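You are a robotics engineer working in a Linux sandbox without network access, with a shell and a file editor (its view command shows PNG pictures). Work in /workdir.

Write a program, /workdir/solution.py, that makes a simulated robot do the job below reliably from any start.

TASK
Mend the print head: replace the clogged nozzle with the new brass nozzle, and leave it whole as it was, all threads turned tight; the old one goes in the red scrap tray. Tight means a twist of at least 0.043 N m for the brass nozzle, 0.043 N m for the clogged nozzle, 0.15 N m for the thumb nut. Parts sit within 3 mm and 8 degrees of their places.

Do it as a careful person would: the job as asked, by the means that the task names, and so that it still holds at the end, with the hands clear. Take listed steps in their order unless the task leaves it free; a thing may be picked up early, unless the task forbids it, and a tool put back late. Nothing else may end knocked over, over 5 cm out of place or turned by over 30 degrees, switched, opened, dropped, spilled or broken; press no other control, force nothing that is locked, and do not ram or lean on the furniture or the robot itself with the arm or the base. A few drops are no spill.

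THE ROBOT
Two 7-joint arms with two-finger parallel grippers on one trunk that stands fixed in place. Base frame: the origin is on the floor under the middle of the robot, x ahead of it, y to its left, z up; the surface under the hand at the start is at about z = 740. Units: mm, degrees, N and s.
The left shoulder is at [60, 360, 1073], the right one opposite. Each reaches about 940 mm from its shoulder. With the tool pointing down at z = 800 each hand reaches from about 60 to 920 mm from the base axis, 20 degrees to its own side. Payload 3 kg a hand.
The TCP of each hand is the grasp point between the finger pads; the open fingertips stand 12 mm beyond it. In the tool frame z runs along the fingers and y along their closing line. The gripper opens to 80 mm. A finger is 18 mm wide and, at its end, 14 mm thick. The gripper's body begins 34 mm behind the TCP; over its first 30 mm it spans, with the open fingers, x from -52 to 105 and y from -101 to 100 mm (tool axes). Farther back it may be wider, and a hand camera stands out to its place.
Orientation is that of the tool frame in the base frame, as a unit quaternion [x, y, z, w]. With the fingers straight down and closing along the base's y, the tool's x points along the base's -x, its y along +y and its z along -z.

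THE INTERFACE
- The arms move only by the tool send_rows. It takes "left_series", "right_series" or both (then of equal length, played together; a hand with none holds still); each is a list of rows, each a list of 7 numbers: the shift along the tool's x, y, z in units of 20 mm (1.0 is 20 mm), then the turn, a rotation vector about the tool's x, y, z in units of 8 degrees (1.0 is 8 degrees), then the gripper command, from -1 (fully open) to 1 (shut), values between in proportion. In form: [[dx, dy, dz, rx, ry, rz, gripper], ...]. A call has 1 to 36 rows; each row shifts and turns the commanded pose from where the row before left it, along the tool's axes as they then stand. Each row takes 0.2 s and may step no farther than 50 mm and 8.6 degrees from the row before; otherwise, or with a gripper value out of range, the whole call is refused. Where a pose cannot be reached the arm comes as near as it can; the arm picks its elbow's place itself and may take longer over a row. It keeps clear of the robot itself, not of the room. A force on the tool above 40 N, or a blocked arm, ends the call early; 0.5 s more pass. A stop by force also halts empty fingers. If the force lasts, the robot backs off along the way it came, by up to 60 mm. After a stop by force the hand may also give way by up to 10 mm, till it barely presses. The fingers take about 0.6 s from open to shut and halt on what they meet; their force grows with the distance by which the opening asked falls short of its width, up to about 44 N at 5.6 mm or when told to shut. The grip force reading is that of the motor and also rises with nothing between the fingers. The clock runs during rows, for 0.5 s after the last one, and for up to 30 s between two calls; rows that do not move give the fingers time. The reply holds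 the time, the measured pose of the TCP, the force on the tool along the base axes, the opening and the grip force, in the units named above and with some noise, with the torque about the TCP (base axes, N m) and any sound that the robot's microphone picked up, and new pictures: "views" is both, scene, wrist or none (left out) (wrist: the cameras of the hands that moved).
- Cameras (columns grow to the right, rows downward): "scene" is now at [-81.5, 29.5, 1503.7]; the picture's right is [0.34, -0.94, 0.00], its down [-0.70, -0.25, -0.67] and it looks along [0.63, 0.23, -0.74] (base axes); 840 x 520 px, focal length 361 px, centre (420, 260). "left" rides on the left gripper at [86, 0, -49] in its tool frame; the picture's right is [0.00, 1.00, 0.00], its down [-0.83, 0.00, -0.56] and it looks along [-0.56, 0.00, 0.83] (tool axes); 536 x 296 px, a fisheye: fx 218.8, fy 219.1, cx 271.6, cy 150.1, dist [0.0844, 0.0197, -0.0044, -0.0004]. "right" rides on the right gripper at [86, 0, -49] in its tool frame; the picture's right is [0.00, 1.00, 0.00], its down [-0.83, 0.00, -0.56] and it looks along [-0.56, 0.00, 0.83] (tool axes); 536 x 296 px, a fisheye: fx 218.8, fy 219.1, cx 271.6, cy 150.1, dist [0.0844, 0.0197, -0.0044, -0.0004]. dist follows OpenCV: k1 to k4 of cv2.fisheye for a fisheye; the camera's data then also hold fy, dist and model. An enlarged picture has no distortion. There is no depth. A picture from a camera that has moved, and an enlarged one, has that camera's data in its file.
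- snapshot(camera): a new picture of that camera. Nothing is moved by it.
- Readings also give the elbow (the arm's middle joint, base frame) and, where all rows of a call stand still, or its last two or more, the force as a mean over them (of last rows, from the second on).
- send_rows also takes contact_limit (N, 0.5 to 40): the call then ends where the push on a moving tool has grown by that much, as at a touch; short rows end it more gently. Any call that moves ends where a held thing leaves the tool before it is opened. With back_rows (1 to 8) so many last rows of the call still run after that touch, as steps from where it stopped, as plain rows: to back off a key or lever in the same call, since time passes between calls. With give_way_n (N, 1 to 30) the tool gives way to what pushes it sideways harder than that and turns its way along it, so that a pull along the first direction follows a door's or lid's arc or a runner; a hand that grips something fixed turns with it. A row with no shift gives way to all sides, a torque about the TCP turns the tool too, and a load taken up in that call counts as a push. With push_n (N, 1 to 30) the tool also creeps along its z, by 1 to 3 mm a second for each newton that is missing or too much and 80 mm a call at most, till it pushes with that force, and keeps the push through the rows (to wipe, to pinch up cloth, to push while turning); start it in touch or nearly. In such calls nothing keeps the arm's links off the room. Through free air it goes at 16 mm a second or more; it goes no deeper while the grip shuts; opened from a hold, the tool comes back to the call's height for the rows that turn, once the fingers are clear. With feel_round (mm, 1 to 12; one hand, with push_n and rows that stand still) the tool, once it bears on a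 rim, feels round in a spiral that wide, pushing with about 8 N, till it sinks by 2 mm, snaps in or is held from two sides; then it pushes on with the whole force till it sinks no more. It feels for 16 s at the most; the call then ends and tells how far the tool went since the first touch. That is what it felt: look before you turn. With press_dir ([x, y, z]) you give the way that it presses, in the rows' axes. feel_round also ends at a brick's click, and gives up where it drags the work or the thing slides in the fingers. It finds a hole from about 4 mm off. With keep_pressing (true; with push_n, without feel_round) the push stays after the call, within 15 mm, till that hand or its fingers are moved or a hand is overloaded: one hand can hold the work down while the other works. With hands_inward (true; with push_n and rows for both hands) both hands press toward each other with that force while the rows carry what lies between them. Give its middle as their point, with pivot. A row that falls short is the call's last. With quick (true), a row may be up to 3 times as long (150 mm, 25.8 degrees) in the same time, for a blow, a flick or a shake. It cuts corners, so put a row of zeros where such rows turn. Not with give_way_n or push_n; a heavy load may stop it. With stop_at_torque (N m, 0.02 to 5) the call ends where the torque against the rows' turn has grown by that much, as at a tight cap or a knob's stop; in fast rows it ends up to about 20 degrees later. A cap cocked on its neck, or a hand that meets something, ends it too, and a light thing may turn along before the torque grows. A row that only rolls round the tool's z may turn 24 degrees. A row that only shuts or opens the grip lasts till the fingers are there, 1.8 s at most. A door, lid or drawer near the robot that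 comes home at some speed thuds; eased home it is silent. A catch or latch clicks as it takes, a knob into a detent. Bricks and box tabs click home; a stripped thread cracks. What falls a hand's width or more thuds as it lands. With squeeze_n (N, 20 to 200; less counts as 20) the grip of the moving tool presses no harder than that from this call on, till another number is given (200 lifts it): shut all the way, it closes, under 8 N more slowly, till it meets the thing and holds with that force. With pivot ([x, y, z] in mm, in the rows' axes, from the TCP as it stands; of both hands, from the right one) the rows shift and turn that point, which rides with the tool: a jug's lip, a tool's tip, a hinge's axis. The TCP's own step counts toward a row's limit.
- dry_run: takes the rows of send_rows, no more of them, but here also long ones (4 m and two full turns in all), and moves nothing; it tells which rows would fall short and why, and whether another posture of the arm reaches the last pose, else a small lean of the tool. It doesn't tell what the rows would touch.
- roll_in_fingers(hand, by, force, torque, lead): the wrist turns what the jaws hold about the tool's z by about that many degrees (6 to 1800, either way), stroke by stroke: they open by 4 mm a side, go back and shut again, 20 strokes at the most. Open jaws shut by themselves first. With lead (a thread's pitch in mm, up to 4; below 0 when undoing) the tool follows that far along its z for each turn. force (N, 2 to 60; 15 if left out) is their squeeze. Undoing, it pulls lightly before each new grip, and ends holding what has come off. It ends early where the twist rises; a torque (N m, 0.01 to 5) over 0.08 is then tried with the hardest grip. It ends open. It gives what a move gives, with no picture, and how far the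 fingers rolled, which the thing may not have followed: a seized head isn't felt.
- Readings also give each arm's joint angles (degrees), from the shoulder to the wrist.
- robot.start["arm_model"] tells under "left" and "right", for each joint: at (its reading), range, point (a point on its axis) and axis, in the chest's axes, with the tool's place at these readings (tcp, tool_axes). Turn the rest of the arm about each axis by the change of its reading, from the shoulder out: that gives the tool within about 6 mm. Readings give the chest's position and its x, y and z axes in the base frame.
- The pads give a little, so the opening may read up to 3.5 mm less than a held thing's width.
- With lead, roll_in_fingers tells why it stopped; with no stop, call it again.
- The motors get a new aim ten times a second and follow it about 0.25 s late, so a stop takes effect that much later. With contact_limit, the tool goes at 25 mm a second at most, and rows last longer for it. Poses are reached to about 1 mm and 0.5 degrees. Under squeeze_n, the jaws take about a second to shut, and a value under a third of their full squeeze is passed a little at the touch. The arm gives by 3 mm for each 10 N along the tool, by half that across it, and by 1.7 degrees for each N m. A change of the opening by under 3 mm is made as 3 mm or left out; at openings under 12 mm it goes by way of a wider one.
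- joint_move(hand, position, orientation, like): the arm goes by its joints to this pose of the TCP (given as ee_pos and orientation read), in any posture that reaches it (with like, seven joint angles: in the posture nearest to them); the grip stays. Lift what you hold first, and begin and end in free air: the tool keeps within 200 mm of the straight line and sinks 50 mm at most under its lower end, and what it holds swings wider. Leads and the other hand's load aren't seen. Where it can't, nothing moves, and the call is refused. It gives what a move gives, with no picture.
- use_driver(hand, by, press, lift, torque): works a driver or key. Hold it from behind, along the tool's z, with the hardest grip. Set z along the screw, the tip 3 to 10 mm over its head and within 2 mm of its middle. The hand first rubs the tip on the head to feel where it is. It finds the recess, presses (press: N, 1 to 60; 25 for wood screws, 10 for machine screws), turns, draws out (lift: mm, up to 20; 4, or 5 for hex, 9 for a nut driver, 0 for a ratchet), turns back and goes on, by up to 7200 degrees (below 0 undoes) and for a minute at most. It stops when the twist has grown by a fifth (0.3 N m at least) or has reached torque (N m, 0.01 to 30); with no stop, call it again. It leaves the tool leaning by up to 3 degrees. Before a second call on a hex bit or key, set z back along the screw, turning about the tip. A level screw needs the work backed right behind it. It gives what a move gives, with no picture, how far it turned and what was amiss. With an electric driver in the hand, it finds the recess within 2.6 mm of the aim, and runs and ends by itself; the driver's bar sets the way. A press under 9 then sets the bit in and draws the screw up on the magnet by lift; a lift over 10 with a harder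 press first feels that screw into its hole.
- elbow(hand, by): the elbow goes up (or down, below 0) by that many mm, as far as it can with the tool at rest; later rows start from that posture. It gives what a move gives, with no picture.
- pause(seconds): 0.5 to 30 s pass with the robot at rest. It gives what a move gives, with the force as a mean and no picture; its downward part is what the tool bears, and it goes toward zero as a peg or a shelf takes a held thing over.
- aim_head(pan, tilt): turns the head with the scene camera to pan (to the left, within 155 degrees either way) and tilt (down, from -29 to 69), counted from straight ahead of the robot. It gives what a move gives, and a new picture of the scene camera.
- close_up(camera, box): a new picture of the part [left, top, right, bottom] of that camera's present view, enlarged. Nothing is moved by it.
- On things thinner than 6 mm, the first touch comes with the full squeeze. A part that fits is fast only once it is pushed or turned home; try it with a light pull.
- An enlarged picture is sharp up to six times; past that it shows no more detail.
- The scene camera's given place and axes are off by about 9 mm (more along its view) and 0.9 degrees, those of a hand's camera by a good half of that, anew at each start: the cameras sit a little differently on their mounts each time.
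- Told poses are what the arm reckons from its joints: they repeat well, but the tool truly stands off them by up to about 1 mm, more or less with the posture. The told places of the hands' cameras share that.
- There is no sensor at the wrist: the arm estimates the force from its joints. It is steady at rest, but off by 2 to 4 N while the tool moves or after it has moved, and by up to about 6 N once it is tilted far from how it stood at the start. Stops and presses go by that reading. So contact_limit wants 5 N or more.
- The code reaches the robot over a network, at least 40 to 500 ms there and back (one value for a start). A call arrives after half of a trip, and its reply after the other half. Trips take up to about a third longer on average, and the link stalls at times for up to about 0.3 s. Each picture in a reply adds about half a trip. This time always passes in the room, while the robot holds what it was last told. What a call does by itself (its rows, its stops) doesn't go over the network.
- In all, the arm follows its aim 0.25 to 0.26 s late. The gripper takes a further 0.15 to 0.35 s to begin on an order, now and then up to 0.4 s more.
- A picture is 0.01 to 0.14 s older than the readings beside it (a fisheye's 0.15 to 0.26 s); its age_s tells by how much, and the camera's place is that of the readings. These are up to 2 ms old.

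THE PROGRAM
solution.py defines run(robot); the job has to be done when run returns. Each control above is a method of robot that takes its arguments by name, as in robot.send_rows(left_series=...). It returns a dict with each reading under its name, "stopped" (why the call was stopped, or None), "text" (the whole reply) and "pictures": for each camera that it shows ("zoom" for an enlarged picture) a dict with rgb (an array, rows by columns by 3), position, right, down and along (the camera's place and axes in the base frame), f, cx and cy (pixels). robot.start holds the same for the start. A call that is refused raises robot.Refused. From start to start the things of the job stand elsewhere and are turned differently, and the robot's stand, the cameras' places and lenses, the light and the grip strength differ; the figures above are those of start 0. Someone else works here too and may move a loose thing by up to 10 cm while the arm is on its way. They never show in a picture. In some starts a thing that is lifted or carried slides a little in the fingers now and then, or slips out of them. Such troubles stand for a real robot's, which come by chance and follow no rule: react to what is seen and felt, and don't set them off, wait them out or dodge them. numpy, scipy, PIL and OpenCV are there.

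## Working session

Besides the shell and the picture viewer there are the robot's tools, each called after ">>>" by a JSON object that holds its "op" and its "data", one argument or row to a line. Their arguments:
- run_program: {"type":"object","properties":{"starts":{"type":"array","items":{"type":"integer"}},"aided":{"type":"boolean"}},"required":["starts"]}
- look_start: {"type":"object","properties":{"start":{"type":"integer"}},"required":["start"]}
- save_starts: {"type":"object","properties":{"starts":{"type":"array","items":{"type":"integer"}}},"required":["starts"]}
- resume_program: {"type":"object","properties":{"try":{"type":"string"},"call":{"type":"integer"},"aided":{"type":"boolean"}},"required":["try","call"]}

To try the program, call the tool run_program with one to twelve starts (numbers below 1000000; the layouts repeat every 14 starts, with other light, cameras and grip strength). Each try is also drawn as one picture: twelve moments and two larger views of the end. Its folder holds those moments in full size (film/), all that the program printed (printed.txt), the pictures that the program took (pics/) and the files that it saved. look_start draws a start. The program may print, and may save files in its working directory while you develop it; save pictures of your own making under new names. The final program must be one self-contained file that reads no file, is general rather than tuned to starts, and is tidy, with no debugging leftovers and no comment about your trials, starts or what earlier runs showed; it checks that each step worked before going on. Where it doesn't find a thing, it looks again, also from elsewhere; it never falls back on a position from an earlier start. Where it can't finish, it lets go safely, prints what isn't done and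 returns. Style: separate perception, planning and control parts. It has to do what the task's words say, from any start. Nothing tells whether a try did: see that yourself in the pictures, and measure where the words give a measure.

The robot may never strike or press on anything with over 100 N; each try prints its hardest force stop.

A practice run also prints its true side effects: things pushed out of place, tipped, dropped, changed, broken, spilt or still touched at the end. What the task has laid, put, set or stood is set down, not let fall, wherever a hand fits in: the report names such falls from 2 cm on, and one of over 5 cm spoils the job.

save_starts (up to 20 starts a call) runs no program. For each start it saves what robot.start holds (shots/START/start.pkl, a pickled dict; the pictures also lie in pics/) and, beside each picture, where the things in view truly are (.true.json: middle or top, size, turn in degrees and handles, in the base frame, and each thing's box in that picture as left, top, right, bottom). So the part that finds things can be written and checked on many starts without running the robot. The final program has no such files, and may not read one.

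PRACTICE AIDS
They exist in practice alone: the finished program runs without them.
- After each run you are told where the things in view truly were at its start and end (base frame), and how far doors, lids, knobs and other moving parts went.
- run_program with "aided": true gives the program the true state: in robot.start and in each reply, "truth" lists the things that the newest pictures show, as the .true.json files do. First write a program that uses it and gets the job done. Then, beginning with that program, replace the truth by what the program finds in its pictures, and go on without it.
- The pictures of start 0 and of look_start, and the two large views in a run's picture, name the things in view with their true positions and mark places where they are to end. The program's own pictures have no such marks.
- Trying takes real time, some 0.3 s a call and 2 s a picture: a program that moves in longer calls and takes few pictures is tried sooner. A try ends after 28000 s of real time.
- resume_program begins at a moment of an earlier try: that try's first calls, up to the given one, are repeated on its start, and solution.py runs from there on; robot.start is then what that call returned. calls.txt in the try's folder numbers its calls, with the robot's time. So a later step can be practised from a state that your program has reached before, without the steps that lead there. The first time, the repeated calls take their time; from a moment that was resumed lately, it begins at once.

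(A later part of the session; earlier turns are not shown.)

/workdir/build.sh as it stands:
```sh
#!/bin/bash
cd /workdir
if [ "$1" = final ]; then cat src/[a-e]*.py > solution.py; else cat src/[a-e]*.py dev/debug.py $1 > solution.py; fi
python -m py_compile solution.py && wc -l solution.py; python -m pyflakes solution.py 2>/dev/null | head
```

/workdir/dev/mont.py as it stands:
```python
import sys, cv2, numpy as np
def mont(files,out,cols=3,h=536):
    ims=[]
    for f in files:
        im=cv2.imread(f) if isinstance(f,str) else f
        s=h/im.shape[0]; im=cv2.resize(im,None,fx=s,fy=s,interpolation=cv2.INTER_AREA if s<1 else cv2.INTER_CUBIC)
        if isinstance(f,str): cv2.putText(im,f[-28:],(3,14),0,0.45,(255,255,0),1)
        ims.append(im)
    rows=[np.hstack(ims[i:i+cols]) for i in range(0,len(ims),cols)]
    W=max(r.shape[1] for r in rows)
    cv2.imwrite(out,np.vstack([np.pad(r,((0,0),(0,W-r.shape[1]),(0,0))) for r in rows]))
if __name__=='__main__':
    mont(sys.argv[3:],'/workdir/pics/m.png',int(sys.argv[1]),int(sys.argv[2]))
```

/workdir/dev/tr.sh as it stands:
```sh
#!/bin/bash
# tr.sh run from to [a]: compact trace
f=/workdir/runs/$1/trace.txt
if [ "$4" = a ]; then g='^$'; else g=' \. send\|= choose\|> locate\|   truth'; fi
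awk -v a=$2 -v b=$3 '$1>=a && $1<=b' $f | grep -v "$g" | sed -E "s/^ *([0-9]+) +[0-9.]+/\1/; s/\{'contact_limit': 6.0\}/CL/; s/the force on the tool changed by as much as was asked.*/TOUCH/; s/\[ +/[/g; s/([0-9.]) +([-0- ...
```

```bash
cd /workdir && cat src/b_percep.py
```

```text
# ======================================================================================================================
# PERCEPTION: shapes are fitted to the colour edges of pictures
# ======================================================================================================================

def camera_pose(picture):
    pose = np.eye(4)
    pose[:3] = np.array([picture[key] for key in ("right", "down", "along", "position")]).T
    return pose


def zoom_box(picture, point, zoom):
    """The part of a camera's plain picture to enlarge, round a point given in the camera's frame."""
    off_axis = np.arctan2(length(point[:2]), point[2])
    if "dist" in picture:
        radius = off_axis * np.polyval([*picture["dist"][::-1], 1], off_axis ** 2)
    else:
        radius = np.tan(min(off_axis, 1.4))
    pixel = (picture["cx"], picture["cy"]) + picture["f"] * radius * point[:2] / max(length(point[:2]), 1e-6)
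    size = np.array(picture["rgb"].shape[1::-1])
    half = size / zoom / 2
    pixel = np.clip(pixel, half, size - half)
    return np.r_[pixel - half, pixel + half].tolist()


class View:
    """An undistorted picture and where it was taken from. A hand's view also knows its tool and jaws."""

    def __init__(self, picture, tool=None, opening=None, mount=np.zeros(6)):
        self.rgb = picture["rgb"]
        self.tones = cv2.GaussianBlur(np.log(self.rgb.astype(np.float32) + 14), (0, 0), 0.8)
        self.size = np.array(self.rgb.shape[1::-1])
        self.focal, self.centre = picture["f"], np.array([picture["cx"], picture["cy"]])
        self.told = camera_pose(picture)
        if tool is not None:
            self.told[:3, 3] = moved(tool, CAMERA_ON_TOOL)
        self.tool, self.opening = tool, opening
        self.eye = self.eye_for(mount)

    def eye_for(self, mount):
        """The camera's pose, given its error of shift and turn along the tool's axes."""
        pivot = put_at(np.eye(4) if self.tool is None else self.tool, at(self.told))
        return pivot @ nudge(mount) @ inv(pivot) @ self.told

    def pixels(self, points):
        """The pixels of points given in the camera's frame."""
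        return self.centre + self.focal * points[..., :2] / np.maximum(points[..., 2:], 1)

    def project(self, points):
        return self.pixels(moved(inv(self.eye), points))

    def on_level(self, pixel, z):
        ray = self.eye[:3, :3] @ np.r_[(pixel - self.centre) / self.focal, 1]
        return at(self.eye) + ray * (z - self.eye[2, 3]) / min(ray[2], -1e-3)

    def shows(self, pixels, margin=0):
        return np.all((pixels >= margin) & (pixels <= self.size - 1 - margin), axis=-1)

    def mask(self, pieces):
        """The pixels covered by convex pieces given in the camera's frame."""
        mask = np.zeros(self.rgb.shape[:2], np.uint8)
        for piece in pieces:
            hull = cv2.convexHull(np.clip(self.pixels(piece), -2e4, 2e4).astype(np.float32))
            cv2.fillConvexPoly(mask, np.round(hull * 8).astype(np.int32), 1, shift=3)
        return mask

    def hidden(self, others=()):
        """The pixels covered by the camera's own hand and by other pieces, given in the base frame."""
        own = [] if self.tool is None else [moved(self.tool, piece) for piece in hand_pieces(self.opening)]
        return self.mask([moved(inv(self.eye), piece) for piece in [*own, *others]])


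def sample(image, pixels):
    pixels = np.asarray(pixels, np.float32)
    grid = pixels.reshape(len(pixels), -1, 2)
    values = cv2.remap(image, grid[..., 0], grid[..., 1], cv2.INTER_LINEAR, borderMode=cv2.BORDER_REPLICATE)
    return values.reshape(pixels.shape[:-1] + image.shape[2:])


def outline(view, shape, seen, hidden, spacing=4):
    """Points on the visible outline of a shape whose pose in the camera's frame is seen; their normals and cues;
    and which of them belong to flat marks."""
    found, in_front = [np.zeros((0, 9))], np.zeros_like(hidden)
    for patch in shape:
        if patch.facing * (inv(seen)[2, 3] - patch.pieces[0][0, 2]) < 0.2 * abs(patch.facing) * length(at(seen)):
            continue
        pieces = [moved(seen, piece) for piece in patch.pieces]
        inside = view.mask(pieces)
        if not patch.facing:
            inside = in_front = inside | in_front
        for local, piece in zip(patch.pieces, pieces):
            pixels = view.pixels(piece)
            hull = cv2.convexHull(pixels.astype(np.float32), returnPoints=False)[:, 0]
            sides = pixels[np.roll(hull, -1)] - pixels[hull]
            spans = np.linalg.norm(sides, axis=1) + 1e-6
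            ends = np.cumsum(spans)
            along = np.arange(0, ends[-1], max(spacing, ends[-1] / 400))
            side = np.searchsorted(ends, along)
            share = 1 - (ends[side] - along) / spans[side]
            points = local[hull[side]] + share[:, None] * (local[np.roll(hull, -1)[side]] - local[hull[side]])
            normals = sides[side, ::-1] * (1, -1) / spans[side, None]
            here = view.pixels(moved(seen, points))
            keep = view.shows(here, 5) & (sample(inside, here + 2 * normals) == 0)
            keep &= (sample(hidden, here + 3 * normals) == 0) & (sample(hidden, here - 3 * normals) == 0)
            found.append(np.c_[points, normals, np.tile((*patch.colour.cue, patch.facing), (len(points), 1))][keep])
    found = np.vstack(found)
    return found[:, :3], found[:, 3:5], found[:, 5:8], found[:, 8] != 0


def edge_offsets(view, pixels, normals, cues, reach):
    """How far along each normal the cue falls most steeply, and how steeply."""
    steps = np.arange(-reach - 2, reach + 2.1, 0.5)
    levels = np.einsum("nmc,nc->nm", sample(view.tones, pixels[:, None] + steps[:, None] * normals[:, None]), cues)
    fall, steps = levels[:, :-4] - levels[:, 4:], steps[2:-2]
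    favoured = np.sqrt(np.maximum(fall, 0)) * np.exp(-0.5 * (steps / reach) ** 2)
    favoured[:, 1:-1] *= (fall[:, 1:-1] >= fall[:, :-2]) & (fall[:, 1:-1] >= fall[:, 2:])
    best, rows = favoured[:, 1:-1].argmax(axis=1) + 1, np.arange(len(pixels))
    before, peak, after = (fall[rows, best + k] for k in (-1, 0, 1))
    fine = np.clip(0.25 * (after - before) / np.maximum(2 * peak - before - after, 1e-6), -0.25, 0.25)
    return steps[best] + fine, np.where(favoured[rows, best] > 0, peak, 0)


@dataclass
class Sight:
    """A shape in a view; seen(parameters) gives the shape's pose in the camera's frame."""
    view: View
    shape: list
    seen: object
    hidden: np.ndarray


@dataclass
class Match:
    """The outline of a sight, and the edges next to it."""
    sight: Sight
    points: np.ndarray
    normals: np.ndarray
    marks: np.ndarray
    goals: np.ndarray       # where each edge lies along its normal
    trusts: np.ndarray

    @classmethod
    def of(cls, sight, values, reach):
        points, normals, cues, marks = outline(sight.view, sight.shape, sight.seen(values), sight.hidden)
        if len(points) < 12:
            return cls(sight, points[:0], normals[:0], marks[:0], np.zeros(0), np.zeros(0))
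        pixels = sight.view.pixels(moved(sight.seen(values), points))
        offsets, steepness = edge_offsets(sight.view, pixels, normals, cues, reach)
        return cls(sight, points, normals, marks, np.sum(pixels * normals, axis=1) + offsets,
                   np.clip((steepness - 0.04) / 0.12, 0, 1))

    def misses(self, values):
        return np.sum(self.sight.view.pixels(moved(self.sight.seen(values), self.points)) * self.normals, axis=1) - self.goals

    def share(self, values):
        """How much of the outline lies on edges. The marks, which tell top from bottom, have a fixed part in that."""
        hits = (np.abs(self.misses(values)) < 1.6) & (self.trusts > 0.25)
        marks = hits[self.marks].mean() if self.marks.any() else 1
        return hits[~self.marks].sum() / max(np.sum(~self.marks), 12) * (0.65 + 0.35 * marks)


def fit(sights, spreads, start=None, reaches=(14, 9, 5, 3, 3)):
    """The parameters, each near zero within its spread, that lay the outlines on edges; and each sight's share that do."""
    spreads = np.asarray(spreads, float)
    free = np.flatnonzero(spreads)
    values = np.zeros(len(spreads)) if start is None else np.array(start, float)
    for reach in reaches:
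        matches = [Match.of(sight, values, reach) for sight in sights]
        base, *nearby = (np.concatenate([match.misses(trial) for match in matches])
                         for trial in (values, *values + 0.02 * np.eye(len(values))[free]))
        slopes, trusts = (np.array(nearby) - base).T / 0.02, np.concatenate([match.trusts for match in matches])
        step = np.zeros(len(free))
        for scale in np.geomspace(reach, max(0.7, reach / 6), 6):
            weights = trusts / (1 + ((base + slopes @ step) / scale) ** 2) ** 2 / 4
            normal = slopes.T @ (weights[:, None] * slopes) + np.diag(spreads[free] ** -2)
            step = -np.linalg.solve(normal, slopes.T @ (weights * base) + values[free] / spreads[free] ** 2)
        values[free] += step
    return values, np.array([match.share(values) for match in matches])


def slide(view, shape, seen, hidden, reach):
    """Slide the shape across the picture, by up to reach pixels, to where its outline meets the most edges."""
    points, normals, cues, _ = outline(view, shape, seen, hidden)
    if len(points) < 12:
        return 0.0, seen
    points, normals, cues = (part[::1 + len(points) // 90] for part in (points, normals, cues))
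    stride = max(1.5, reach / 12)
    steps = np.arange(-reach, reach + 0.1, stride)
    shifts = np.array(list(itertools.product(steps, steps)))
    pixels, across = view.pixels(moved(seen, points))[:, None] + shifts, 1.3 * stride * normals[:, None]
    fall = sample(view.tones, pixels - across) - sample(view.tones, pixels + across)
    scores = np.clip(np.einsum("nmc,nc->nm", fall, cues), -0.1, 0.35).mean(axis=0)
    depth = moved(seen, points)[:, 2].mean()
    return scores.max(), shift(*shifts[scores.argmax()] * depth / view.focal) @ seen


def rim(mask, width):
    """The pixels just outside a mask."""
    return cv2.dilate(mask, np.ones((2 * width + 1,) * 2)) > cv2.dilate(mask, np.ones((3, 3)))


def colour_match(view, shape, seen, hidden):
    """From 0 to 1: whether the shape's solid patches have their colours, and the first one's ends at its outline.

    A patch that mirrors has no colour of its own; it only has to differ from what is beside it."""
    masks = [view.mask([moved(seen, piece) for piece in patch.pieces]) for patch in shape if not patch.facing]
    width = int(0.1 * np.sqrt(masks[0].sum())) + 2

    def share(test, region):
        tones = view.tones[region & (hidden == 0)]
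        return test(tones).mean() if len(tones) > 8 else 0.5

    corners = view.pixels(moved(seen, np.vstack(shape[0].pieces)))
    in_sight = view.shows(corners).mean() * np.sum(masks[0] > hidden) / max(masks[0].sum(), 1)
    match = min(1, in_sight / 0.3) * min(1, 1.3 - 1.3 * share(shape[0].colour.covers, rim(masks[0], width)))
    in_front = np.zeros_like(hidden)
    for patch, mask in zip(shape, masks):
        test = patch.colour.covers
        if patch.colour.mirrors:
            test = partial(stand_out, view.tones[rim(mask, width) > (in_front | hidden)])
        match *= min(1, share(test, mask > in_front) / 0.5)
        in_front |= mask
    return match


def stand_out(ground, tones):
    """Which tones are unlike those of the ground."""
    if len(ground) < 8:
        return np.ones(len(tones))
    ground = ground[::1 + len(ground) // 60]
    return np.quantile(np.linalg.norm(tones[:, None] - ground, axis=2), 0.1, axis=1) > 0.2


SURE = 0.4      # the quality from which a fit is believed
MOUNT_SPREAD = (5, 5, 5, 0.35, 0.35, 0.35)
ON_TABLE = (15, 15, 0.3, 0.2, 0.2, 20)


def refine(view, kind, pose, spreads=ON_TABLE, others=(), axes=np.eye(4), reach=3.0):
    """Fit a pose that is right to about reach mm. The spreads are along the given axes. Returns quality and pose."""
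    pivot = put_at(axes, moved(pose, kind.middle))
    seen = inv(view.eye) @ pivot
    sight = Sight(view, kind.shape, lambda step: seen @ nudge(step) @ inv(pivot) @ pose, view.hidden(others))
    first = int(np.clip(reach * view.focal / max(seen[2, 3], 1), 4, 40))
    step, shares = fit([sight], spreads, reaches=np.geomspace(first, 3, 5).round().tolist() + [3])
    quality = shares[0] * colour_match(view, kind.shape, sight.seen(step), sight.hidden)
    return quality, view.eye @ sight.seen(step)


def best(hits):
    """The best of some (quality, result)s; of none, one of no quality."""
    return max(hits, key=lambda hit: hit[0], default=(0.0, None))


def blobs(view, kind, level, hidden):
    """Pixels that stand out in the kind's colour at the kind's size, the plainest first."""
    distance = length(view.on_level(view.size / 2, level) - at(view.eye))
    size = kind.radius * view.focal / min(distance, 1500)
    shrink = max(1.0, size / 6)
    coloured = (kind.shape[0].colour.covers(view.tones) & (hidden == 0)).astype(np.float32)
    coloured = cv2.resize(coloured, None, fx=1 / shrink, fy=1 / shrink, interpolation=cv2.INTER_AREA)
    near, wide = (cv2.GaussianBlur(coloured, (0, 0), share * size / shrink, borderType=cv2.BORDER_CONSTANT)
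                  for share in (0.6, 1.6))
    contrast = near - wide
    peaks = np.argwhere((contrast >= cv2.dilate(contrast, np.ones((7, 7)))) & (contrast > 0.1))
    return (peaks[np.argsort(-contrast[tuple(peaks.T)]), ::-1] + 0.5) * shrink - 0.5


def search(view, kind, table, allowed=lambda point: True, others=(), tries=5):
    """Where a thing rests in the view: a list of (quality, pose), the best first."""
    hidden, found = view.hidden(others), []
    level = table + moved(kind.rests[0][0], kind.middle)[2]
    pixels = [pixel for pixel in blobs(view, kind, level, hidden)[:60] if allowed(view.on_level(pixel, level))]
    for pixel in pixels[:tries]:
        for rest, yaws in kind.rests:
            height = table + moved(rest, kind.middle)[2]
            spot = view.on_level(pixel, height)
            reach = 0.5 * kind.radius * view.focal / length(spot - at(view.eye))
            guesses = []
            for yaw in yaws:
                pose = turn(z=azimuth(spot - at(view.eye)) + yaw) @ rest
                pose = shift(*(spot - moved(pose, kind.middle))) @ pose
                score, seen = slide(view, kind.shape, inv(view.eye) @ pose, hidden, reach)
                there = view.on_level(view.pixels(moved(seen, kind.middle)), height)
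                guesses.append((score, shift(*(there - spot)) @ pose))
            guesses = [guess for _, guess in sorted(guesses, key=lambda guess: -guess[0])]
            reversed_ones = [guess for guess in guesses[2:] if not is_near(guess, guesses[0], np.inf, 130)]
            for guess in guesses[:2] + reversed_ones[:1]:
                quality, pose = refine(view, kind, guess, others=others, reach=0.25 * kind.radius)
                if 0.05 < quality < 0.6:
                    quality, pose = refine(view, kind, pose, others=others, reach=0.2 * kind.radius)
                found.append((quality, pose))
    return sorted(found, key=lambda hit: -hit[0])


def in_hand(view, kind, held):
    """The pose of a held thing in the tool's frame, and whether it is seen to sit at the angle it was taken at.

    One camera can hardly tell a shift along its ray, so the pose is kept unless the thing has plainly slid or swung."""
    jaws = view.tool @ np.diag([1, min(1, view.opening / (2 * kind.radius)) if kind is SOCK else 1, 1, 1])
    middle = moved(held, kind.middle)

    def fitted(slid, swung=0, give=0):
        guess = shift(*middle) @ nudge((0, 0, slid, 0, swung, 0)) @ shift(*-middle) @ held
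        spreads = (0.1 * give, 0.5, 3, 0.5, 3 * give, {NUT: 8, DUCT: 3}.get(kind, 0.7))
        quality, pose = best([refine(view, kind, jaws @ guess @ turn(z=spin), spreads, axes=view.tool, reach=4) for spin in kind.spins])
        pose = inv(jaws) @ pose
        return quality, put_at(turn(*turn_of(pose)), at(pose))

    quality, pose = fitted(0)
    if quality < 0.6:
        quality, pose = best([(quality + 0.1, pose), fitted(5), fitted(-5)])
    if quality < 0.55 or kind is DUCT:
        loose = best([fitted(slid, swung, 1) for slid in (0, 5, -5) for swung in (0, 12, -12, 25, -25, 180)])
        if loose[0] > max(SURE, quality + 0.15) and angle_between(loose[1][:3, 2], held[:3, 2]) > 4:
            return loose[1], False
    if quality < SURE:
        return held, False
    slid = (moved(pose, kind.middle) - middle)[2]
    return shift(z=-slid * (abs(slid) < 1.5)) @ pose, True


def on_seat(view, kind, seat):
    """How far above its seat a part is, and the quality. A nozzle's steel shank is out of sight there."""
    showing = replace(kind, shape=[patch for patch in kind.shape if patch.colour is not STEEL])
    spreads = (0.4, 0.4, 3, 0.4, 0.4, 15 * (kind is NUT) + 0.5)
    quality, pose = best(refine(view, showing, seat @ shift(z=height) @ turn(z=yaw), spreads)
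                         for height in np.arange(0, kind.entry + 1, 3) for yaw in kind.spins)
    return (inv(seat) @ pose)[2, 3], quality


def calibrate_on_pads(view):
    """The error of a hand camera's mount, from where it sees the finger pads; and how well they fit."""
    sight = pad_sight(view)
    middle = moved(inv(view.told), at(view.tool))
    results = []
    for depth in (-10, -5, 0, 5, 10):
        seen = shift(*middle * depth / length(middle)) @ inv(view.told) @ view.tool
        seen = slide(view, sight.shape, seen, sight.hidden, 0.15 * view.focal)[1]
        start = np.r_[at(inv(seen)) - CAMERA_ON_TOOL, 0, 0, 0]
        mount, shares = fit([sight], MOUNT_SPREAD, start)
        results.append((shares[0], mount))
    return best(results)[::-1]


def pad_sight(view):
    return Sight(view, [Patch(DARK, pad_pieces(view.opening))], lambda values: inv(view.eye_for(values[:6])) @ view.tool,
                 np.zeros(view.rgb.shape[:2], np.uint8))


def calibrate_on_head(pad_view, views, mount, head):
    """The mount's error, the print head's pose and the nut's yaw on it, from views all round; and the worst fit."""
    def sights(values):
        result = [pad_sight(pad_view)]
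        nut = [moved(head @ nudge(values[6:12]) @ NUT.seat, drum(13.5, 0, 17.5))]
        for view in views:
            def seen(values, view=view):
                return inv(view.eye_for(values[:6])) @ head @ nudge(values[6:12])

            view.eye = view.eye_for(values[:6])
            result += [Sight(view, DUCT.shape, lambda v, seen=seen: seen(v) @ DUCT.seat, view.hidden(nut)),
                       Sight(view, NUT.shape, lambda v, seen=seen: seen(v) @ NUT.seat @ turn(z=v[12]), view.hidden())]
        return result

    spreads = (*MOUNT_SPREAD, 10, 10, 10, 0, 0, 5, 30)
    values = np.r_[mount, np.zeros(7)]
    values = fit(sights(values), spreads, values, reaches=(30, 20, 12, 8))[0]
    values, shares = max((fit(sights(values), spreads, np.r_[values[:12], yaw], reaches=(6, 4, 3, 3)) for yaw in (-15, 0, 15)),
                         key=lambda result: result[1].sum())
    return values[:6], head @ nudge(values[6:12]), values[12], np.median(shares[1::2])


class TableMap:
    """The table from above, drawn from one view: how far its top goes, and where it is bare."""
    CELL, HALF = 4, 130     # mm, and cells to each side

    def __init__(self, view, frame):
        self.frame = frame
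        ring = np.round(view.project(moved(frame, disc(110, 0, corners=120))))
        warmth, woody = view.tones @ np.float32(WOOD.cue), WOOD.covers(view.tones) & (view.hidden() == 0)
        usual = np.median(sample(warmth, ring)[sample(woody.astype(np.uint8), ring) > 0])
        wood = cv2.morphologyEx((woody & (warmth > usual - 0.22)).astype(np.uint8), cv2.MORPH_CLOSE, np.ones((5, 5)))
        labels = cv2.connectedComponents(cv2.morphologyEx(wood, cv2.MORPH_OPEN, np.ones((7, 7))))[1]
        near = sample(labels.astype(np.float32), ring).astype(int)
        stretch = np.argwhere(labels == np.bincount(near[near > 0], minlength=1).argmax())[:, ::-1]
        top = cv2.fillConvexPoly(np.zeros_like(wood), cv2.convexHull(stretch.astype(np.int32)), 1)
        x, y = np.meshgrid(*[self.CELL * np.arange(-self.HALF, self.HALF + 1)] * 2)
        pixels = view.project(moved(frame, np.dstack([x, y, 0 * x])))
        self.top = (sample(top, pixels) | ~view.shows(pixels) | (y < 0)).astype(np.uint8)
        self.bare = self.CELL * cv2.distanceTransform(sample(wood & top, pixels) * view.shows(pixels), cv2.DIST_L2, 3)

    def read(self, layer, points):
        cells = np.clip(np.round(moved(inv(self.frame), points) / self.CELL + self.HALF), 0, 2 * self.HALF).astype(int)
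        return layer[cells[..., 1], cells[..., 0]]
```

```bash
cd /workdir && ./build.sh && sed -n 62,110p dev/debug.py | cut -c1-220
```

```text
1784 solution.py
        return r
    owner.__setitem__(name, g) if isinstance(owner, dict) else setattr(owner, name, g)
_vinit = View.__init__
def _vi(s, picture, tool=None, opening=None, mount=np.zeros(6)):
    _vinit(s, picture, tool, opening, mount); s.n = _S['n'] + 1; s.m = mount
View.__init__ = _vi
for _n in [n for n in vars(Job) if not n.startswith('_') and n not in ('steps', 'run', 'insist', 'use', 'go', 'find_leaflet', 'set_head', 'approach', 'look_at_seat') and callable(getattr(Job, n))]: _wrap(Job, _n, pre=Tru
for _n in ('swing_over',): _wrap(Hand, _n, pre=True)
for _n in ('choose', 'lower'): _wrap(Hand, _n)
for _n in ('search', 'in_hand', 'on_seat', 'calibrate_on_pads'): _wrap(globals(), _n, rec=True)
for _n in ('calibrate_on_head', 'effort'): _wrap(globals(), _n)
def _dump(tag, **k):
    room = _S['job'].room
    pickle.dump(dict(k, table=room.table, places={a.name: b for a, b in room.places.items()}, map=room.map and vars(room.map),
                     hands={h.side: dict(pose=h.pose, joints=h.joints, opening=h.opening, load=getattr(h.load, 'name', None), held=h.held, mount=h.mount) for h in _S['job'].hands}), open(f"dump_{_S['n']}_{tag}.pkl", 'wb'
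_ji = Job.__init__
def _jinit(s, robot): _ji(s, robot); _S['job'] = s; pickle.dump({a: b for a, b in robot.start.items() if a != 'pictures'}, open('start.pkl', 'wb'))
Job.__init__ = _jinit
_route = route
def route(room, chain, *a):
    r = _route(room, chain, *a)
    if r is None: _log('ROUTE NONE'); _dump('route', args=a, side='left' if chain.shoulder[1] > 0 else 'right')
    return r
_si = Setback.__init__
def _sinit(s, *a): _si(s, *a); _dump('setback')
Setback.__init__ = _sinit
_loc = Job.locate
_la = Hand.look_at
def _look_at(s, *a):
    _S['view'] = _la(s, *a); return _S['view']
Hand.look_at = _look_at
def _locate(s, hand, kind):
    prior = s.room.places.get(kind); r = _loc(s, hand, kind); v = _S['view']
    if kind in s.room.places: _REC.append(dict(f='locate', n=v.n, tool=v.tool, opening=v.opening, mount=v.m, kind=kind.name, arg=[prior], res=s.room.places[kind], truth=_S['truth'].get(kind.name, [None])[0]))
    pass; _log('   located', _fmt(s.room.places.get(kind)), 'truth', *([_S['truth'][kind.name][0][k] for k in ('centre', 'yaw', 'tilt')] if kind.name in _S['truth'] else ())); return r
Job.locate = _locate
_print = print
def print(*a, **k):
    if 'file' in k: return _print(*a, **k)
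    _log('PRINT', *a); _print(f"[{_S['n']}]", str(a[0])[:110])
_run = run
def run(robot):
    try:
        _run(_Robot(robot))
    except Exception:
        _log(traceback.format_exc()); _print(traceback.format_exc()[-500:])
    finally:
        pickle.dump(_REC, open('rec.pkl', 'wb')); _print('calls', _S['n'], 'time', _S['t'], 'cpu', round(time.process_time()))
```

>>> {"op": "run_program", "data": {
  "starts": [42,43,44,45,46,47,48,49],
  "aided": true
}}

```text
start 42: the program ran to its end; ended at 1244 s after 506 calls; force stops 0; side effects: none; picture: runs/026_start42/film.png
truly, at the start (base frame, mm): fan duct middle [680.0, 103.0, 846.0], turned -90.0 degrees; brass nozzle middle [575.0, 117.0, 746.0], turned -143.0 degrees; thumb nut middle [680.0, 148.0, 852.0], turned -90.0 degrees; red scrap tray top [669.0, 293.0, 744.0], turned -59.0 degrees; red scrap tray middle [669.0, 293.0, 751.0], turned -59.0 degrees
truly, at the end (base frame, mm): fan duct middle [680.0, 103.0, 846.0], turned -90.0 degrees; brass nozzle middle [680.0, 100.0, 839.0], turned -151.0 degrees; thumb nut middle [680.0, 148.0, 852.0], turned 63.0 degrees; clogged nozzle middle [664.0, 289.0, 751.0], turned 90.0 degrees; red scrap tray top [671.0, 290.0, 744.0], turned -59.0 degrees
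[506] The print head is mended.
calls 506 time 1243.7 cpu 30

start 43: the program ran to its end; ended at 1371 s after 608 calls; force stops 0; side effects: none; picture: runs/026_start43/film.png
truly, at the start (base frame, mm): fan duct middle [680.0, 53.0, 846.0], turned -90.0 degrees; brass nozzle middle [580.0, -33.0, 746.0], turned -104.0 degrees; thumb nut middle [680.0, 98.0, 852.0], turned -90.0 degrees; red scrap tray top [746.0, 204.0, 744.0], turned 170.0 degrees; red scrap tray middle [746.0, 204.0, 751.0], turned 170.0 degrees
truly, at the end (base frame, mm): fan duct middle [680.0, 53.0, 846.0], turned -90.0 degrees; brass nozzle middle [680.0, 50.0, 839.0], turned -170.0 degrees; thumb nut middle [680.0, 98.0, 852.0], turned 59.0 degrees; clogged nozzle middle [748.0, 199.0, 750.0], turned 93.0 degrees; red scrap tray top [748.0, 204.0, 744.0], turned 170.0 degrees
[608] The print head is mended.
calls 608 time 1371.0 cpu 35

start 44: the program ran to its end; ended at 1375 s after 540 calls; force stops 0; side effects: none; picture: runs/026_start44/film.png
truly, at the start (base frame, mm): fan duct middle [680.0, 103.0, 846.0], turned -90.0 degrees; brass nozzle middle [772.0, 29.0, 746.0], turned 20.0 degrees; silicone sock middle [680.0, 100.0, 840.0], turned -90.0 degrees; thumb nut middle [680.0, 148.0, 852.0], turned -90.0 degrees; red scrap tray top [587.0, 240.0, 744.0], turned -88.0 degrees; red scrap tray middle [587.0, 240.0, 751.0], turned -88.0 degrees
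truly, at the end (base frame, mm): fan duct middle [680.0, 103.0, 846.0], turned -90.0 degrees; thumb nut middle [680.0, 148.0, 852.0], turned 62.0 degrees; clogged nozzle middle [575.0, 233.0, 751.0], turned 119.0 degrees; red scrap tray top [587.0, 239.0, 744.0], turned -88.0 degrees
[540] The print head is mended.
calls 540 time 1374.5 cpu 35

start 45: the program ran to its end; ended at 59 s after 45 calls; force stops 0; side effects: none; picture: runs/026_start45/film.png
truly, at the start (base frame, mm): fan duct middle [730.0, 3.0, 846.0], turned -90.0 degrees; brass nozzle middle [693.0, -147.0, 746.0], turned -84.0 degrees; thumb nut middle [730.0, 48.0, 852.0], turned -90.0 degrees; red scrap tray top [751.0, 150.0, 744.0], turned -161.0 degrees; red scrap tray middle [751.0, 150.0, 751.0], turned -161.0 degrees
truly, at the end (base frame, mm): fan duct middle [730.0, 3.0, 846.0], turned -90.0 degrees; brass nozzle middle [693.0, -147.0, 746.0], turned -84.0 degrees; silicone sock middle [730.0, 0.0, 840.0], turned -90.0 degrees; thumb nut middle [730.0, 48.0, 852.0], turned -90.0 degrees; clogged nozzle middle [730.0, 0.0, 839.0], turned -90.0 degrees; red scrap tray top [751.0, 150.0, 744.0], turned -161.0 degrees
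[19] Setback: the hand's camera does not make out the print head
[23] Setback: the hand's camera does not make out the print head
[27] Setback: the hand's camera does not make out the print head
[31] Setback: the hand's camera does not make out the print head
[35] Setback: the hand's camera does not make out the print head
[38] Setback: the hand's camera does not make out the print head
[45] Not done: measure the print head; find the tray and the brass nozzle; take off the thumb nut; take off the fan
calls 45 time 58.7 cpu 4

start 46: the program ran to its end; ended at 1308 s after 546 calls; force stops 0; side effects: none; picture: runs/026_start46/film.png
truly, at the start (base frame, mm): fan duct middle [730.0, 53.0, 846.0], turned -90.0 degrees; brass nozzle middle [798.0, -153.0, 746.0], turned -140.0 degrees; thumb nut middle [730.0, 98.0, 852.0], turned -90.0 degrees; red scrap tray top [851.0, -51.0, 744.0], turned -12.0 degrees
truly, at the end (base frame, mm): fan duct middle [730.0, 53.0, 846.0], turned -90.0 degrees; brass nozzle middle [730.0, 50.0, 839.0], turned 141.0 degrees; thumb nut middle [730.0, 98.0, 852.0], turned 51.0 degrees; clogged nozzle middle [849.0, -50.0, 751.0], turned 90.0 degrees; red scrap tray top [851.0, -50.0, 744.0], turned -12.0 degrees
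[546] The print head is mended.
calls 546 time 1307.6 cpu 40

start 47: the program ran to its end; ended at 1250 s after 492 calls; force stops 0; side effects: none; picture: runs/026_start47/film.png
truly, at the start (base frame, mm): fan duct middle [780.0, 53.0, 846.0], turned -90.0 degrees; brass nozzle middle [659.0, 108.0, 746.0], turned -82.0 degrees; thumb nut middle [780.0, 98.0, 852.0], turned -90.0 degrees; red scrap tray top [765.0, 280.0, 744.0], turned -105.0 degrees; red scrap tray middle [765.0, 280.0, 751.0], turned -105.0 degrees
truly, at the end (base frame, mm): fan duct middle [780.0, 53.0, 846.0], turned -90.0 degrees; brass nozzle middle [780.0, 50.0, 839.0], turned -167.0 degrees; thumb nut middle [780.0, 98.0, 852.0], turned 82.0 degrees; clogged nozzle middle [771.0, 285.0, 751.0], turned -89.0 degrees; red scrap tray top [768.0, 275.0, 744.0], turned -105.0 degrees
[492] The print head is mended.
calls 492 time 1249.6 cpu 21

start 48: the program ran to its end; ended at 1344 s after 533 calls; force stops 1, the hardest at 40 N; side effects: none; picture: runs/026_start48/film.png
truly, at the start (base frame, mm): fan duct middle [680.0, 3.0, 846.0], turned -90.0 degrees; brass nozzle middle [614.0, -118.0, 746.0], turned -22.0 degrees; silicone sock middle [680.0, 0.0, 840.0], turned -90.0 degrees; thumb nut middle [680.0, 48.0, 852.0], turned -90.0 degrees; red scrap tray top [638.0, 150.0, 744.0], turned 29.0 degrees; red scrap tray middle [638.0, 150.0, 751.0], turned 29.0 degrees
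truly, at the end (base frame, mm): fan duct middle [680.0, 3.0, 846.0], turned -90.0 degrees; brass nozzle middle [680.0, 0.0, 839.0], turned -158.0 degrees; silicone sock middle [680.0, 0.0, 840.0], turned -101.0 degrees; thumb nut middle [680.0, 48.0, 852.0], turned -120.0 degrees; clogged nozzle middle [634.0, 151.0, 751.0], turned 91.0 degrees; red scrap tray top [638.0, 151.0, 744.0], turned 29.0 degrees
[533] The print head is mended.
calls 533 time 1344.0 cpu 25

start 49: the program ran to its end; ended at 1300 s after 523 calls; force stops 0; side effects: none; picture: runs/026_start49/film.png
truly, at the start (base frame, mm): fan duct middle [680.0, 3.0, 846.0], turned -90.0 degrees; brass nozzle middle [652.0, -235.0, 746.0], turned 96.0 degrees; silicone sock middle [680.0, 0.0, 840.0], turned -90.0 degrees; thumb nut middle [680.0, 48.0, 852.0], turned -90.0 degrees; red scrap tray top [704.0, 260.0, 744.0], turned -89.0 degrees; red scrap tray middle [704.0, 260.0, 751.0], turned -89.0 degrees
truly, at the end (base frame, mm): fan duct middle [680.0, 3.0, 846.0], turned -89.0 degrees; brass nozzle middle [680.0, 0.0, 839.0], turned -171.0 degrees; silicone sock middle [680.0, 0.0, 840.0], turned -68.0 degrees; thumb nut middle [680.0, 48.0, 852.0], turned 46.0 degrees; clogged nozzle middle [706.0, 258.0, 751.0], turned 90.0 degrees; red scrap tray top [711.0, 259.0, 744.0], turned -89.0 degrees
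[488] Setback: it found no way there; nothing moved
[522] The print head is mended.
calls 522 time 1299.7 cpu 29
```

```bash
cd /workdir && W=200 dev/tr.sh 026_start45 0 45 | head -40; grep -n "force\b\|40" runs/026_start48/calls.txt | grep -i "stop" | head; grep -n "limit\|above\|overload" runs/026_start48/trace.txt | grep -v contact_limit | head -5 | cut -c1-250; ls runs/026_start45/pics | head -30
```

```text
0 > find_head
0  > park left
1   . elbo l 0 {'by': 300} [595.6 215.5 1117.] s-180 l0 w 80.0 F [0. -0.1 0.] [8 -1 7 112 0  68 15]
4  > park right
5   . elbo r 0 {'by': 300} [625.9 -209.9 1103.4] s180 l0 w 80.0 F [-0.4 1.5 -0.1] [10 5   5 107 0  68 15]
9  = search pic10 head 740.00 -> ((0.56 [729.7 -16.6 740.]z[0 0 100]y91) (0.02 [921. -41.5 740.]z[0 0 100]y-80) (0.02 [920.9 -41.5 740.]z[0 0 100]y100) (0.01 [920.7 -56.4 740.]z[0 0 100]y118))
9  = search pic9 leaflet 739.97 <lambda> -> ((0.96 [942.6 67.9 740.]z[0 0 100]y10) (0.96 [943.2 68. 740.]z[0 0 100]y10))
9  = effort <<run_path>.Chain object at 0x7fee6adae510> [2.8 -54.9 -2.3 159.3 -1.9 75.5 1.8] -> 2.10
9  = effort <<run_path>.Chain object at 0x7fee6ae02210> [4. -54.8 -3.3 159.2 -2.7 75.7 2.7] -> 2.24
9 > measure_head
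9  > calibrate left
13   = calibrate_on_pads pic14 -> ([-6.5 -0.7 0.5 0.2 -0. -0.2] 0.90)
19  = search pic20 head 739.97 -> ((0.15 [734.5 -0.3 740.]z[0 0 100]y96) (0.00 [729. -0.8 740.]z[0 0 100]y-80) (0.00 [729. -0.8 740.]z[0 0 100]y-69))
19 ! measure_head Setback("the hand's camera does not make out the print head")
19 PRINT Setback: the hand's camera does not make out the print head
19 > back_off
19 > measure_head
23  = search pic24 head 739.97 -> ((0.16 [734.4 -0.8 740.]z[0 0 100]y96) (0.00 [728.8 -1.1 740.]z[0 0 100]y-68) (0.00 [728.8 -1. 740.]z[0 0 100]y-80))
23 ! measure_head Setback("the hand's camera does not make out the print head")
23 PRINT Setback: the hand's camera does not make out the print head
23 > back_off
23 > measure_head
27  = search pic28 head 739.97 -> ((0.15 [734.4 -0.5 739.9]z[0 0 100]y96) (0.00 [728.8 -0.9 740.]z[0 0 100]y-80) (0.00 [728.8 -1. 740.]z[0 0 100]y-69))
27 ! measure_head Setback("the hand's camera does not make out the print head")
27 PRINT Setback: the hand's camera does not make out the print head
27 > back_off
27 > measure_head
31  = search pic32 head 739.97 -> ((0.16 [734.3 -0.4 740.]z[0 0 100]y96) (0.00 [728.7 -0.8 740.]z[0 0 100]y-80) (0.00 [728.8 -0.8 740.]z[0 0 100]y-68))
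31 ! measure_head Setback("the hand's camera does not make out the print head")
31 PRINT Setback: the hand's camera does not make out the print head
31 > back_off
31 > measure_head
35  = search pic36 head 739.97 -> ((0.17 [734.5 -0.5 740.]z[0 0 100]y96) (0.00 [728.9 -0.9 740.]z[0 0 100]y-69) (0.00 [728.7 -0.9 740.]z[0 0 100]y-80))
35 ! measure_head Setback("the hand's camera does not make out the print head")
35 PRINT Setback: the hand's camera does not make out the print head
35 > back_off
35 > measure_head
38  = search pic39 head 739.97 -> ((0.17 [728.8 -0.8 740.1]z[0 0 100]y107) (0.16 [734.5 -0.5 740.]z[0 0 100]y96) (0.00 [729. -0.9 740.]z[0 0 100]y-69))
38 ! measure_head Setback("the hand's camera does not make out the print head")
38 PRINT Setback: the hand's camera does not make out the print head
715: 478 1259.5     . send r 1 {'squeeze_n': 200.0} [646.5 151.1 756.6] s-131 l0 w 11.8 F [-0.4 -0.5  0.9]   the force on the tool passed its limit at 40 N (the reading {}
000_left.json
000_left.png
000_right.json
000_right.png
000_scene.json
000_scene.png
010_scene.json
010_scene.png
011_zoom.json
011_zoom.png
016_zoom.json
016_zoom.png
023_zoom.json
023_zoom.png
028_zoom.json
028_zoom.png
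032_zoom.json
032_zoom.png
037_zoom.json
037_zoom.png
042_zoom.json
042_zoom.png
045_zoom.json
045_zoom.png
```

View /workdir/runs/026_start45/film.png

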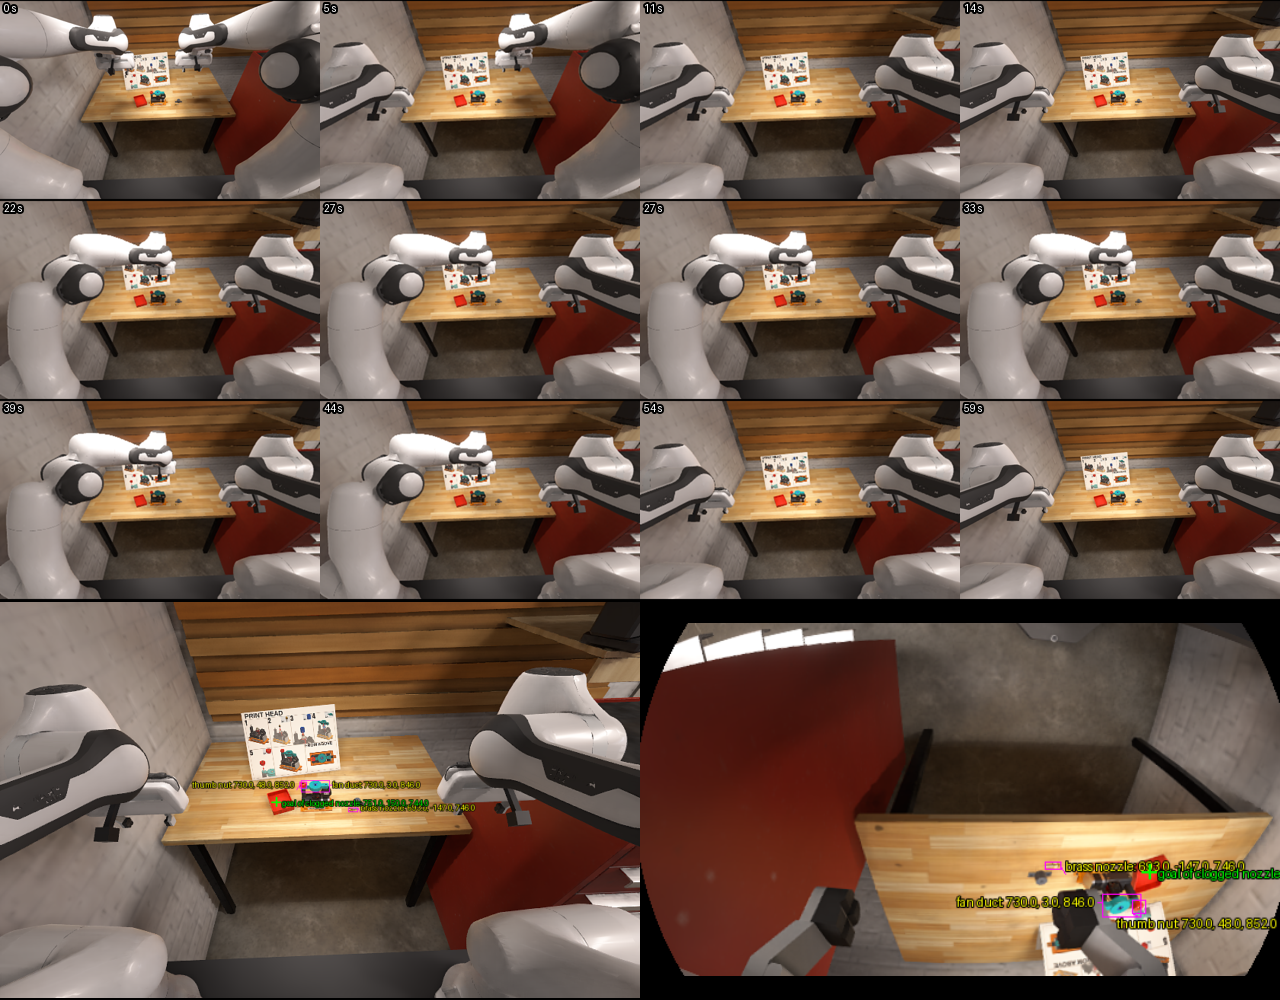

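```bash
cd /workdir && cat dev/lib.py | cut -c1-200; cat dev/show.py | cut -c1-200; cat dev/off.json
```

```text
import pickle,sys,glob,json,os
sys.path.insert(0,'/workdir/dev')
from mont import mont
for _f in sorted(glob.glob('/workdir/src/[a-c]*.py')): exec(compile(open(_f).read(),_f,'exec'))
np.set_printoptions(precision=2,suppress=True,linewidth=180)
def mkpose(p,q):
    T=np.eye(4); T[:3,:3]=Rotation.from_quat(q).as_matrix(); T[:3,3]=p; return T
def draw(sights,values,img=None,k=1):
    out={}
    for s in sights:
        im=out.setdefault(id(s.view),cv2.resize(((s.view.rgb[...,::-1]/255.)**0.7*255).astype('uint8'),None,fx=k,fy=k,interpolation=cv2.INTER_CUBIC))
        p,n,c,_=outline(s.view,s.shape,s.seen(values),s.hidden)
        if len(p)==0: continue
        px=s.view.pixels(moved(s.seen(values),p)); o,st=edge_offsets(s.view,px,n,c,3)
        for q,oo,ss in zip(px,o,st):
            cv2.circle(im,tuple(np.round(((q+.5)*k-.5)*8).astype(int)),6,(0,255,0) if abs(oo)<1.6 and ss>0.07 else (255,0,255),-1,cv2.LINE_AA,3)
    return list(out.values())
STARTS=[0,1,2,3,4,5,7,8,9,10,11,12]
def data(s): return pickle.load(open(f'/workdir/runs/013_start{s}/data.pkl','rb'))
def outline_x(view,shapes,seen,hidden):
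    """outline of shapes[0], with the same points on each of the other shapes"""
    src=open('/workdir/src/b_percep.py').read()
    global _ox
    if '_ox' not in globals():
        s=src[src.index('def outline('):src.index('def edge_offsets')]
        s=s.replace('def outline(view, shape,','def _ox(view, shape, K,').replace('np.zeros((0, 8))','np.zeros((0,3*K+5))').replace('moved(seen, piece)','moved(seen,piece[:,:3])').replace('moved(seen,
        exec(s,globals())
    merged=[Patch(ps[0].colour,[np.hstack(pc) for pc in zip(*[p.pieces for p in ps])],ps[0].facing) for ps in zip(*shapes)]
    p,n,c=_ox(view,merged,len(shapes),seen,hidden)
    return p.reshape(len(p),len(shapes),3).transpose(1,0,2),n,c
def bundle(P,keys,groups,reach=4,sig=1.0):
    """groups: list of dict(m=values, sp=spreads, sights=fn(P,m)->list of Sight). One Gauss-Newton step on shape and poses."""
    K=len(keys); A=np.eye(K)/sig**2; b=np.zeros(K); keep=[]; tot=[]
    Ps=[P]+[{**P,k:P[k]+0.02} for k in keys]
    for g in groups:
        m=g['m']; sp=np.array(g['sp'],float); fr=np.flatnonzero(sp)
        SS=g['sights'](P,m); shp=[g['shapes'](p) for p in Ps]; Js=[];Jm=[];r=[];w=[]
        for i,s in enumerate(SS):
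            p,n,c=outline_x(s.view,[x[i] for x in shp],s.seen(m),s.hidden)
            if p.shape[1]<5: continue
            f=lambda pts,mm: np.sum(s.view.pixels(moved(s.seen(mm),pts))*n,1)
            o,st=edge_offsets(s.view,s.view.pixels(moved(s.seen(m),p[0])),n,c,reach); b0=f(p[0],m)
            Js.append(np.array([f(x,m)-b0 for x in p[1:]]).T/0.02); Jm.append(np.array([f(p[0],m+0.02*np.eye(len(m))[k])-b0 for k in fr]).T/0.02)
            r.append(-o); w.append(np.clip((st-.04)/.12,0,1)/(1+(o/(reach/3))**2)**2/4)
        Js,Jm,r,w=map(np.concatenate,(Js,Jm,r,w)); tot.append(np.abs(r))
        Amm=Jm.T@(w[:,None]*Jm)+np.diag(sp[fr]**-2); Asm=Js.T@(w[:,None]*Jm); bm=Jm.T@(w*r)+m[fr]/sp[fr]**2
        A+=Js.T@(w[:,None]*Js)-Asm@np.linalg.solve(Amm,Asm.T); b+=Js.T@(w*r)-Asm@np.linalg.solve(Amm,bm); keep.append((Amm,Asm,bm,fr))
    ds=-np.linalg.solve(A,b)
    for g,(Amm,Asm,bm,fr) in zip(groups,keep): g['m'][fr]-=np.linalg.solve(Amm,bm+Asm.T@ds)
    return {**P,**{k:P[k]+d for k,d in zip(keys,ds)}},np.median(np.concatenate(tot))
def fmt(P): return ' '.join(f'{k}={v:.2f}' for k,v in P.items())
def wire(view,pieces,T=np.eye(4),im=None,k=1,col=(0,255,0)):
    if im is None: im=cv2.resize(((view.rgb[...,::-1]/255.)**0.6*255).astype('uint8'),None,fx=k,fy=k,interpolation=cv2.INTER_CUBIC)
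    for pc in pieces:
        px=np.round(((view.project(moved(T,pc))+.5)*k-.5)*8).astype(np.int32)
        if len(pc)==8:
            for i in range(8):
                for b in (1,2,4):
                    if not i&b: cv2.line(im,tuple(px[i]),tuple(px[i|b]),col,1,cv2.LINE_AA,3)
        else: cv2.polylines(im,[cv2.convexHull(px)],True,col,1,cv2.LINE_AA,3)
    return im
def raw_tool(c):
    Rc=np.array([c['right'],c['down'],c['along']]).T; a=np.array([-0.562,0,0.827]); a/=length(a)
    Rm=np.array([[0,1,0],np.cross(a,[0,1,0]),a]).T
    T=np.eye(4); T[:3,:3]=Rc@Rm.T; T[:3,3]=c['position']-T[:3,:3]@[85.9,0,-48.2]; return T
def truth0(s):
    out={}
    for f in glob.glob(f'/workdir/shots/{s}/pics/*.true.json'):
        for t in json.load(open(f))['things']:
            if 'centre' in t or t['name'] not in out: out[t['name']]=t
    return out
KINDS={k.name:k for k in (NEW_NOZZLE,OLD_NOZZLE,NUT,SOCK,DUCT,TRAY,HOLDER,LEAFLET,HEAD)}
OFF=json.load(open('/workdir/dev/off.json'))
def pic(run,n):
    cl=[int(l.split()[0]) for l in open(f'/workdir/runs/{run}/calls.txt') if l.split()[-1]=='close_up']
    cl=[c for c in cl if c>OFF.get(run,0)]; fs=sorted(glob.glob(f"/workdir/runs/{run}/pics/*_zoom.png"),key=lambda f:int(os.path.basename(f).split('_')[0]))
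    f=fs[cl.index(n-1+OFF.get(run,0))]; p=json.load(open(f[:-4]+'.json')); p={k:np.array(v) if isinstance(v,list) else v for k,v in p.items()}
    p['rgb']=cv2.imread(f)[...,::-1].copy(); return p
def recs(run,f=None,kind=None):
    out=[r for r in pickle.load(open(f'/workdir/runs/{run}/rec.pkl','rb')) if (f is None or r['f']==f) and (kind is None or kind in (r['kind'] or ''))]
    for r in out: r['run']=run
    return out
def view_of(r): return View(pic(r['run'],r['n']),r['tool'],r['opening'],r['mount'])
def overlay(v,kind,pose,text='',others=()):
    im=draw([Sight(v,kind.shape,lambda _: inv(v.eye)@pose,v.hidden(others))],None)[0]
    cv2.putText(im,text,(3,22),0,0.7,(255,255,0),2); return im
def jaws(v,kind): return v.tool@np.diag([1,min(1,v.opening/(2*kind.radius)) if kind is SOCK else 1,1,1])
Room.pieces=lambda self,without=(): [moved(pose, box(*spans)) for pose, spans in self.solids(without)]
exec(open('/workdir/dev/lib.py').read())
# show.py run:n ... [R=mm]
def crop(im,v,p,r):
    c=v.project(p).astype(int); im=cv2.copyMakeBorder(im,r+400,r+400,r+400,r+400,0); return im[c[1]+400:c[1]+400+2*r,c[0]+400:c[0]+400+2*r].copy()
ims=[]; R=30
for a in sys.argv[1:]:
    if a.startswith('R='): R=float(a[2:]); continue
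    run,ns=a.split(':')
    for n in ns.split(','):
        r=[r for r in recs(run) if r['n']==int(n)][0]; v=view_of(r); k=KINDS[r['kind']]
        if r['f']=='search': q,pose=r['res'][0]
        elif r['f']=='locate': q,pose=refine(v,k,r['res'])[0],r['res']
        elif r['f']=='in_hand': q,pose=float(r['res'][1]),jaws(v,k)@r['res'][0]
        else: q,pose=r['res'][1],r['arg'][0]@shift(z=r['res'][0])
        p=moved(pose,k.middle); rr=int(R*v.focal/length(p-at(v.eye))); im=cv2.resize(crop(overlay(v,k,pose),v,p,rr),(310,310),interpolation=cv2.INTER_CUBIC)
        cv2.putText(im,f"{run[9:]}/{n} {r['f'][:4]} {q:.2f}",(3,22),0,0.7,(255,255,0),2); ims.append(im)
mont(ims,'/workdir/pics/m.png',5,310)
{"025_start9":224}
```

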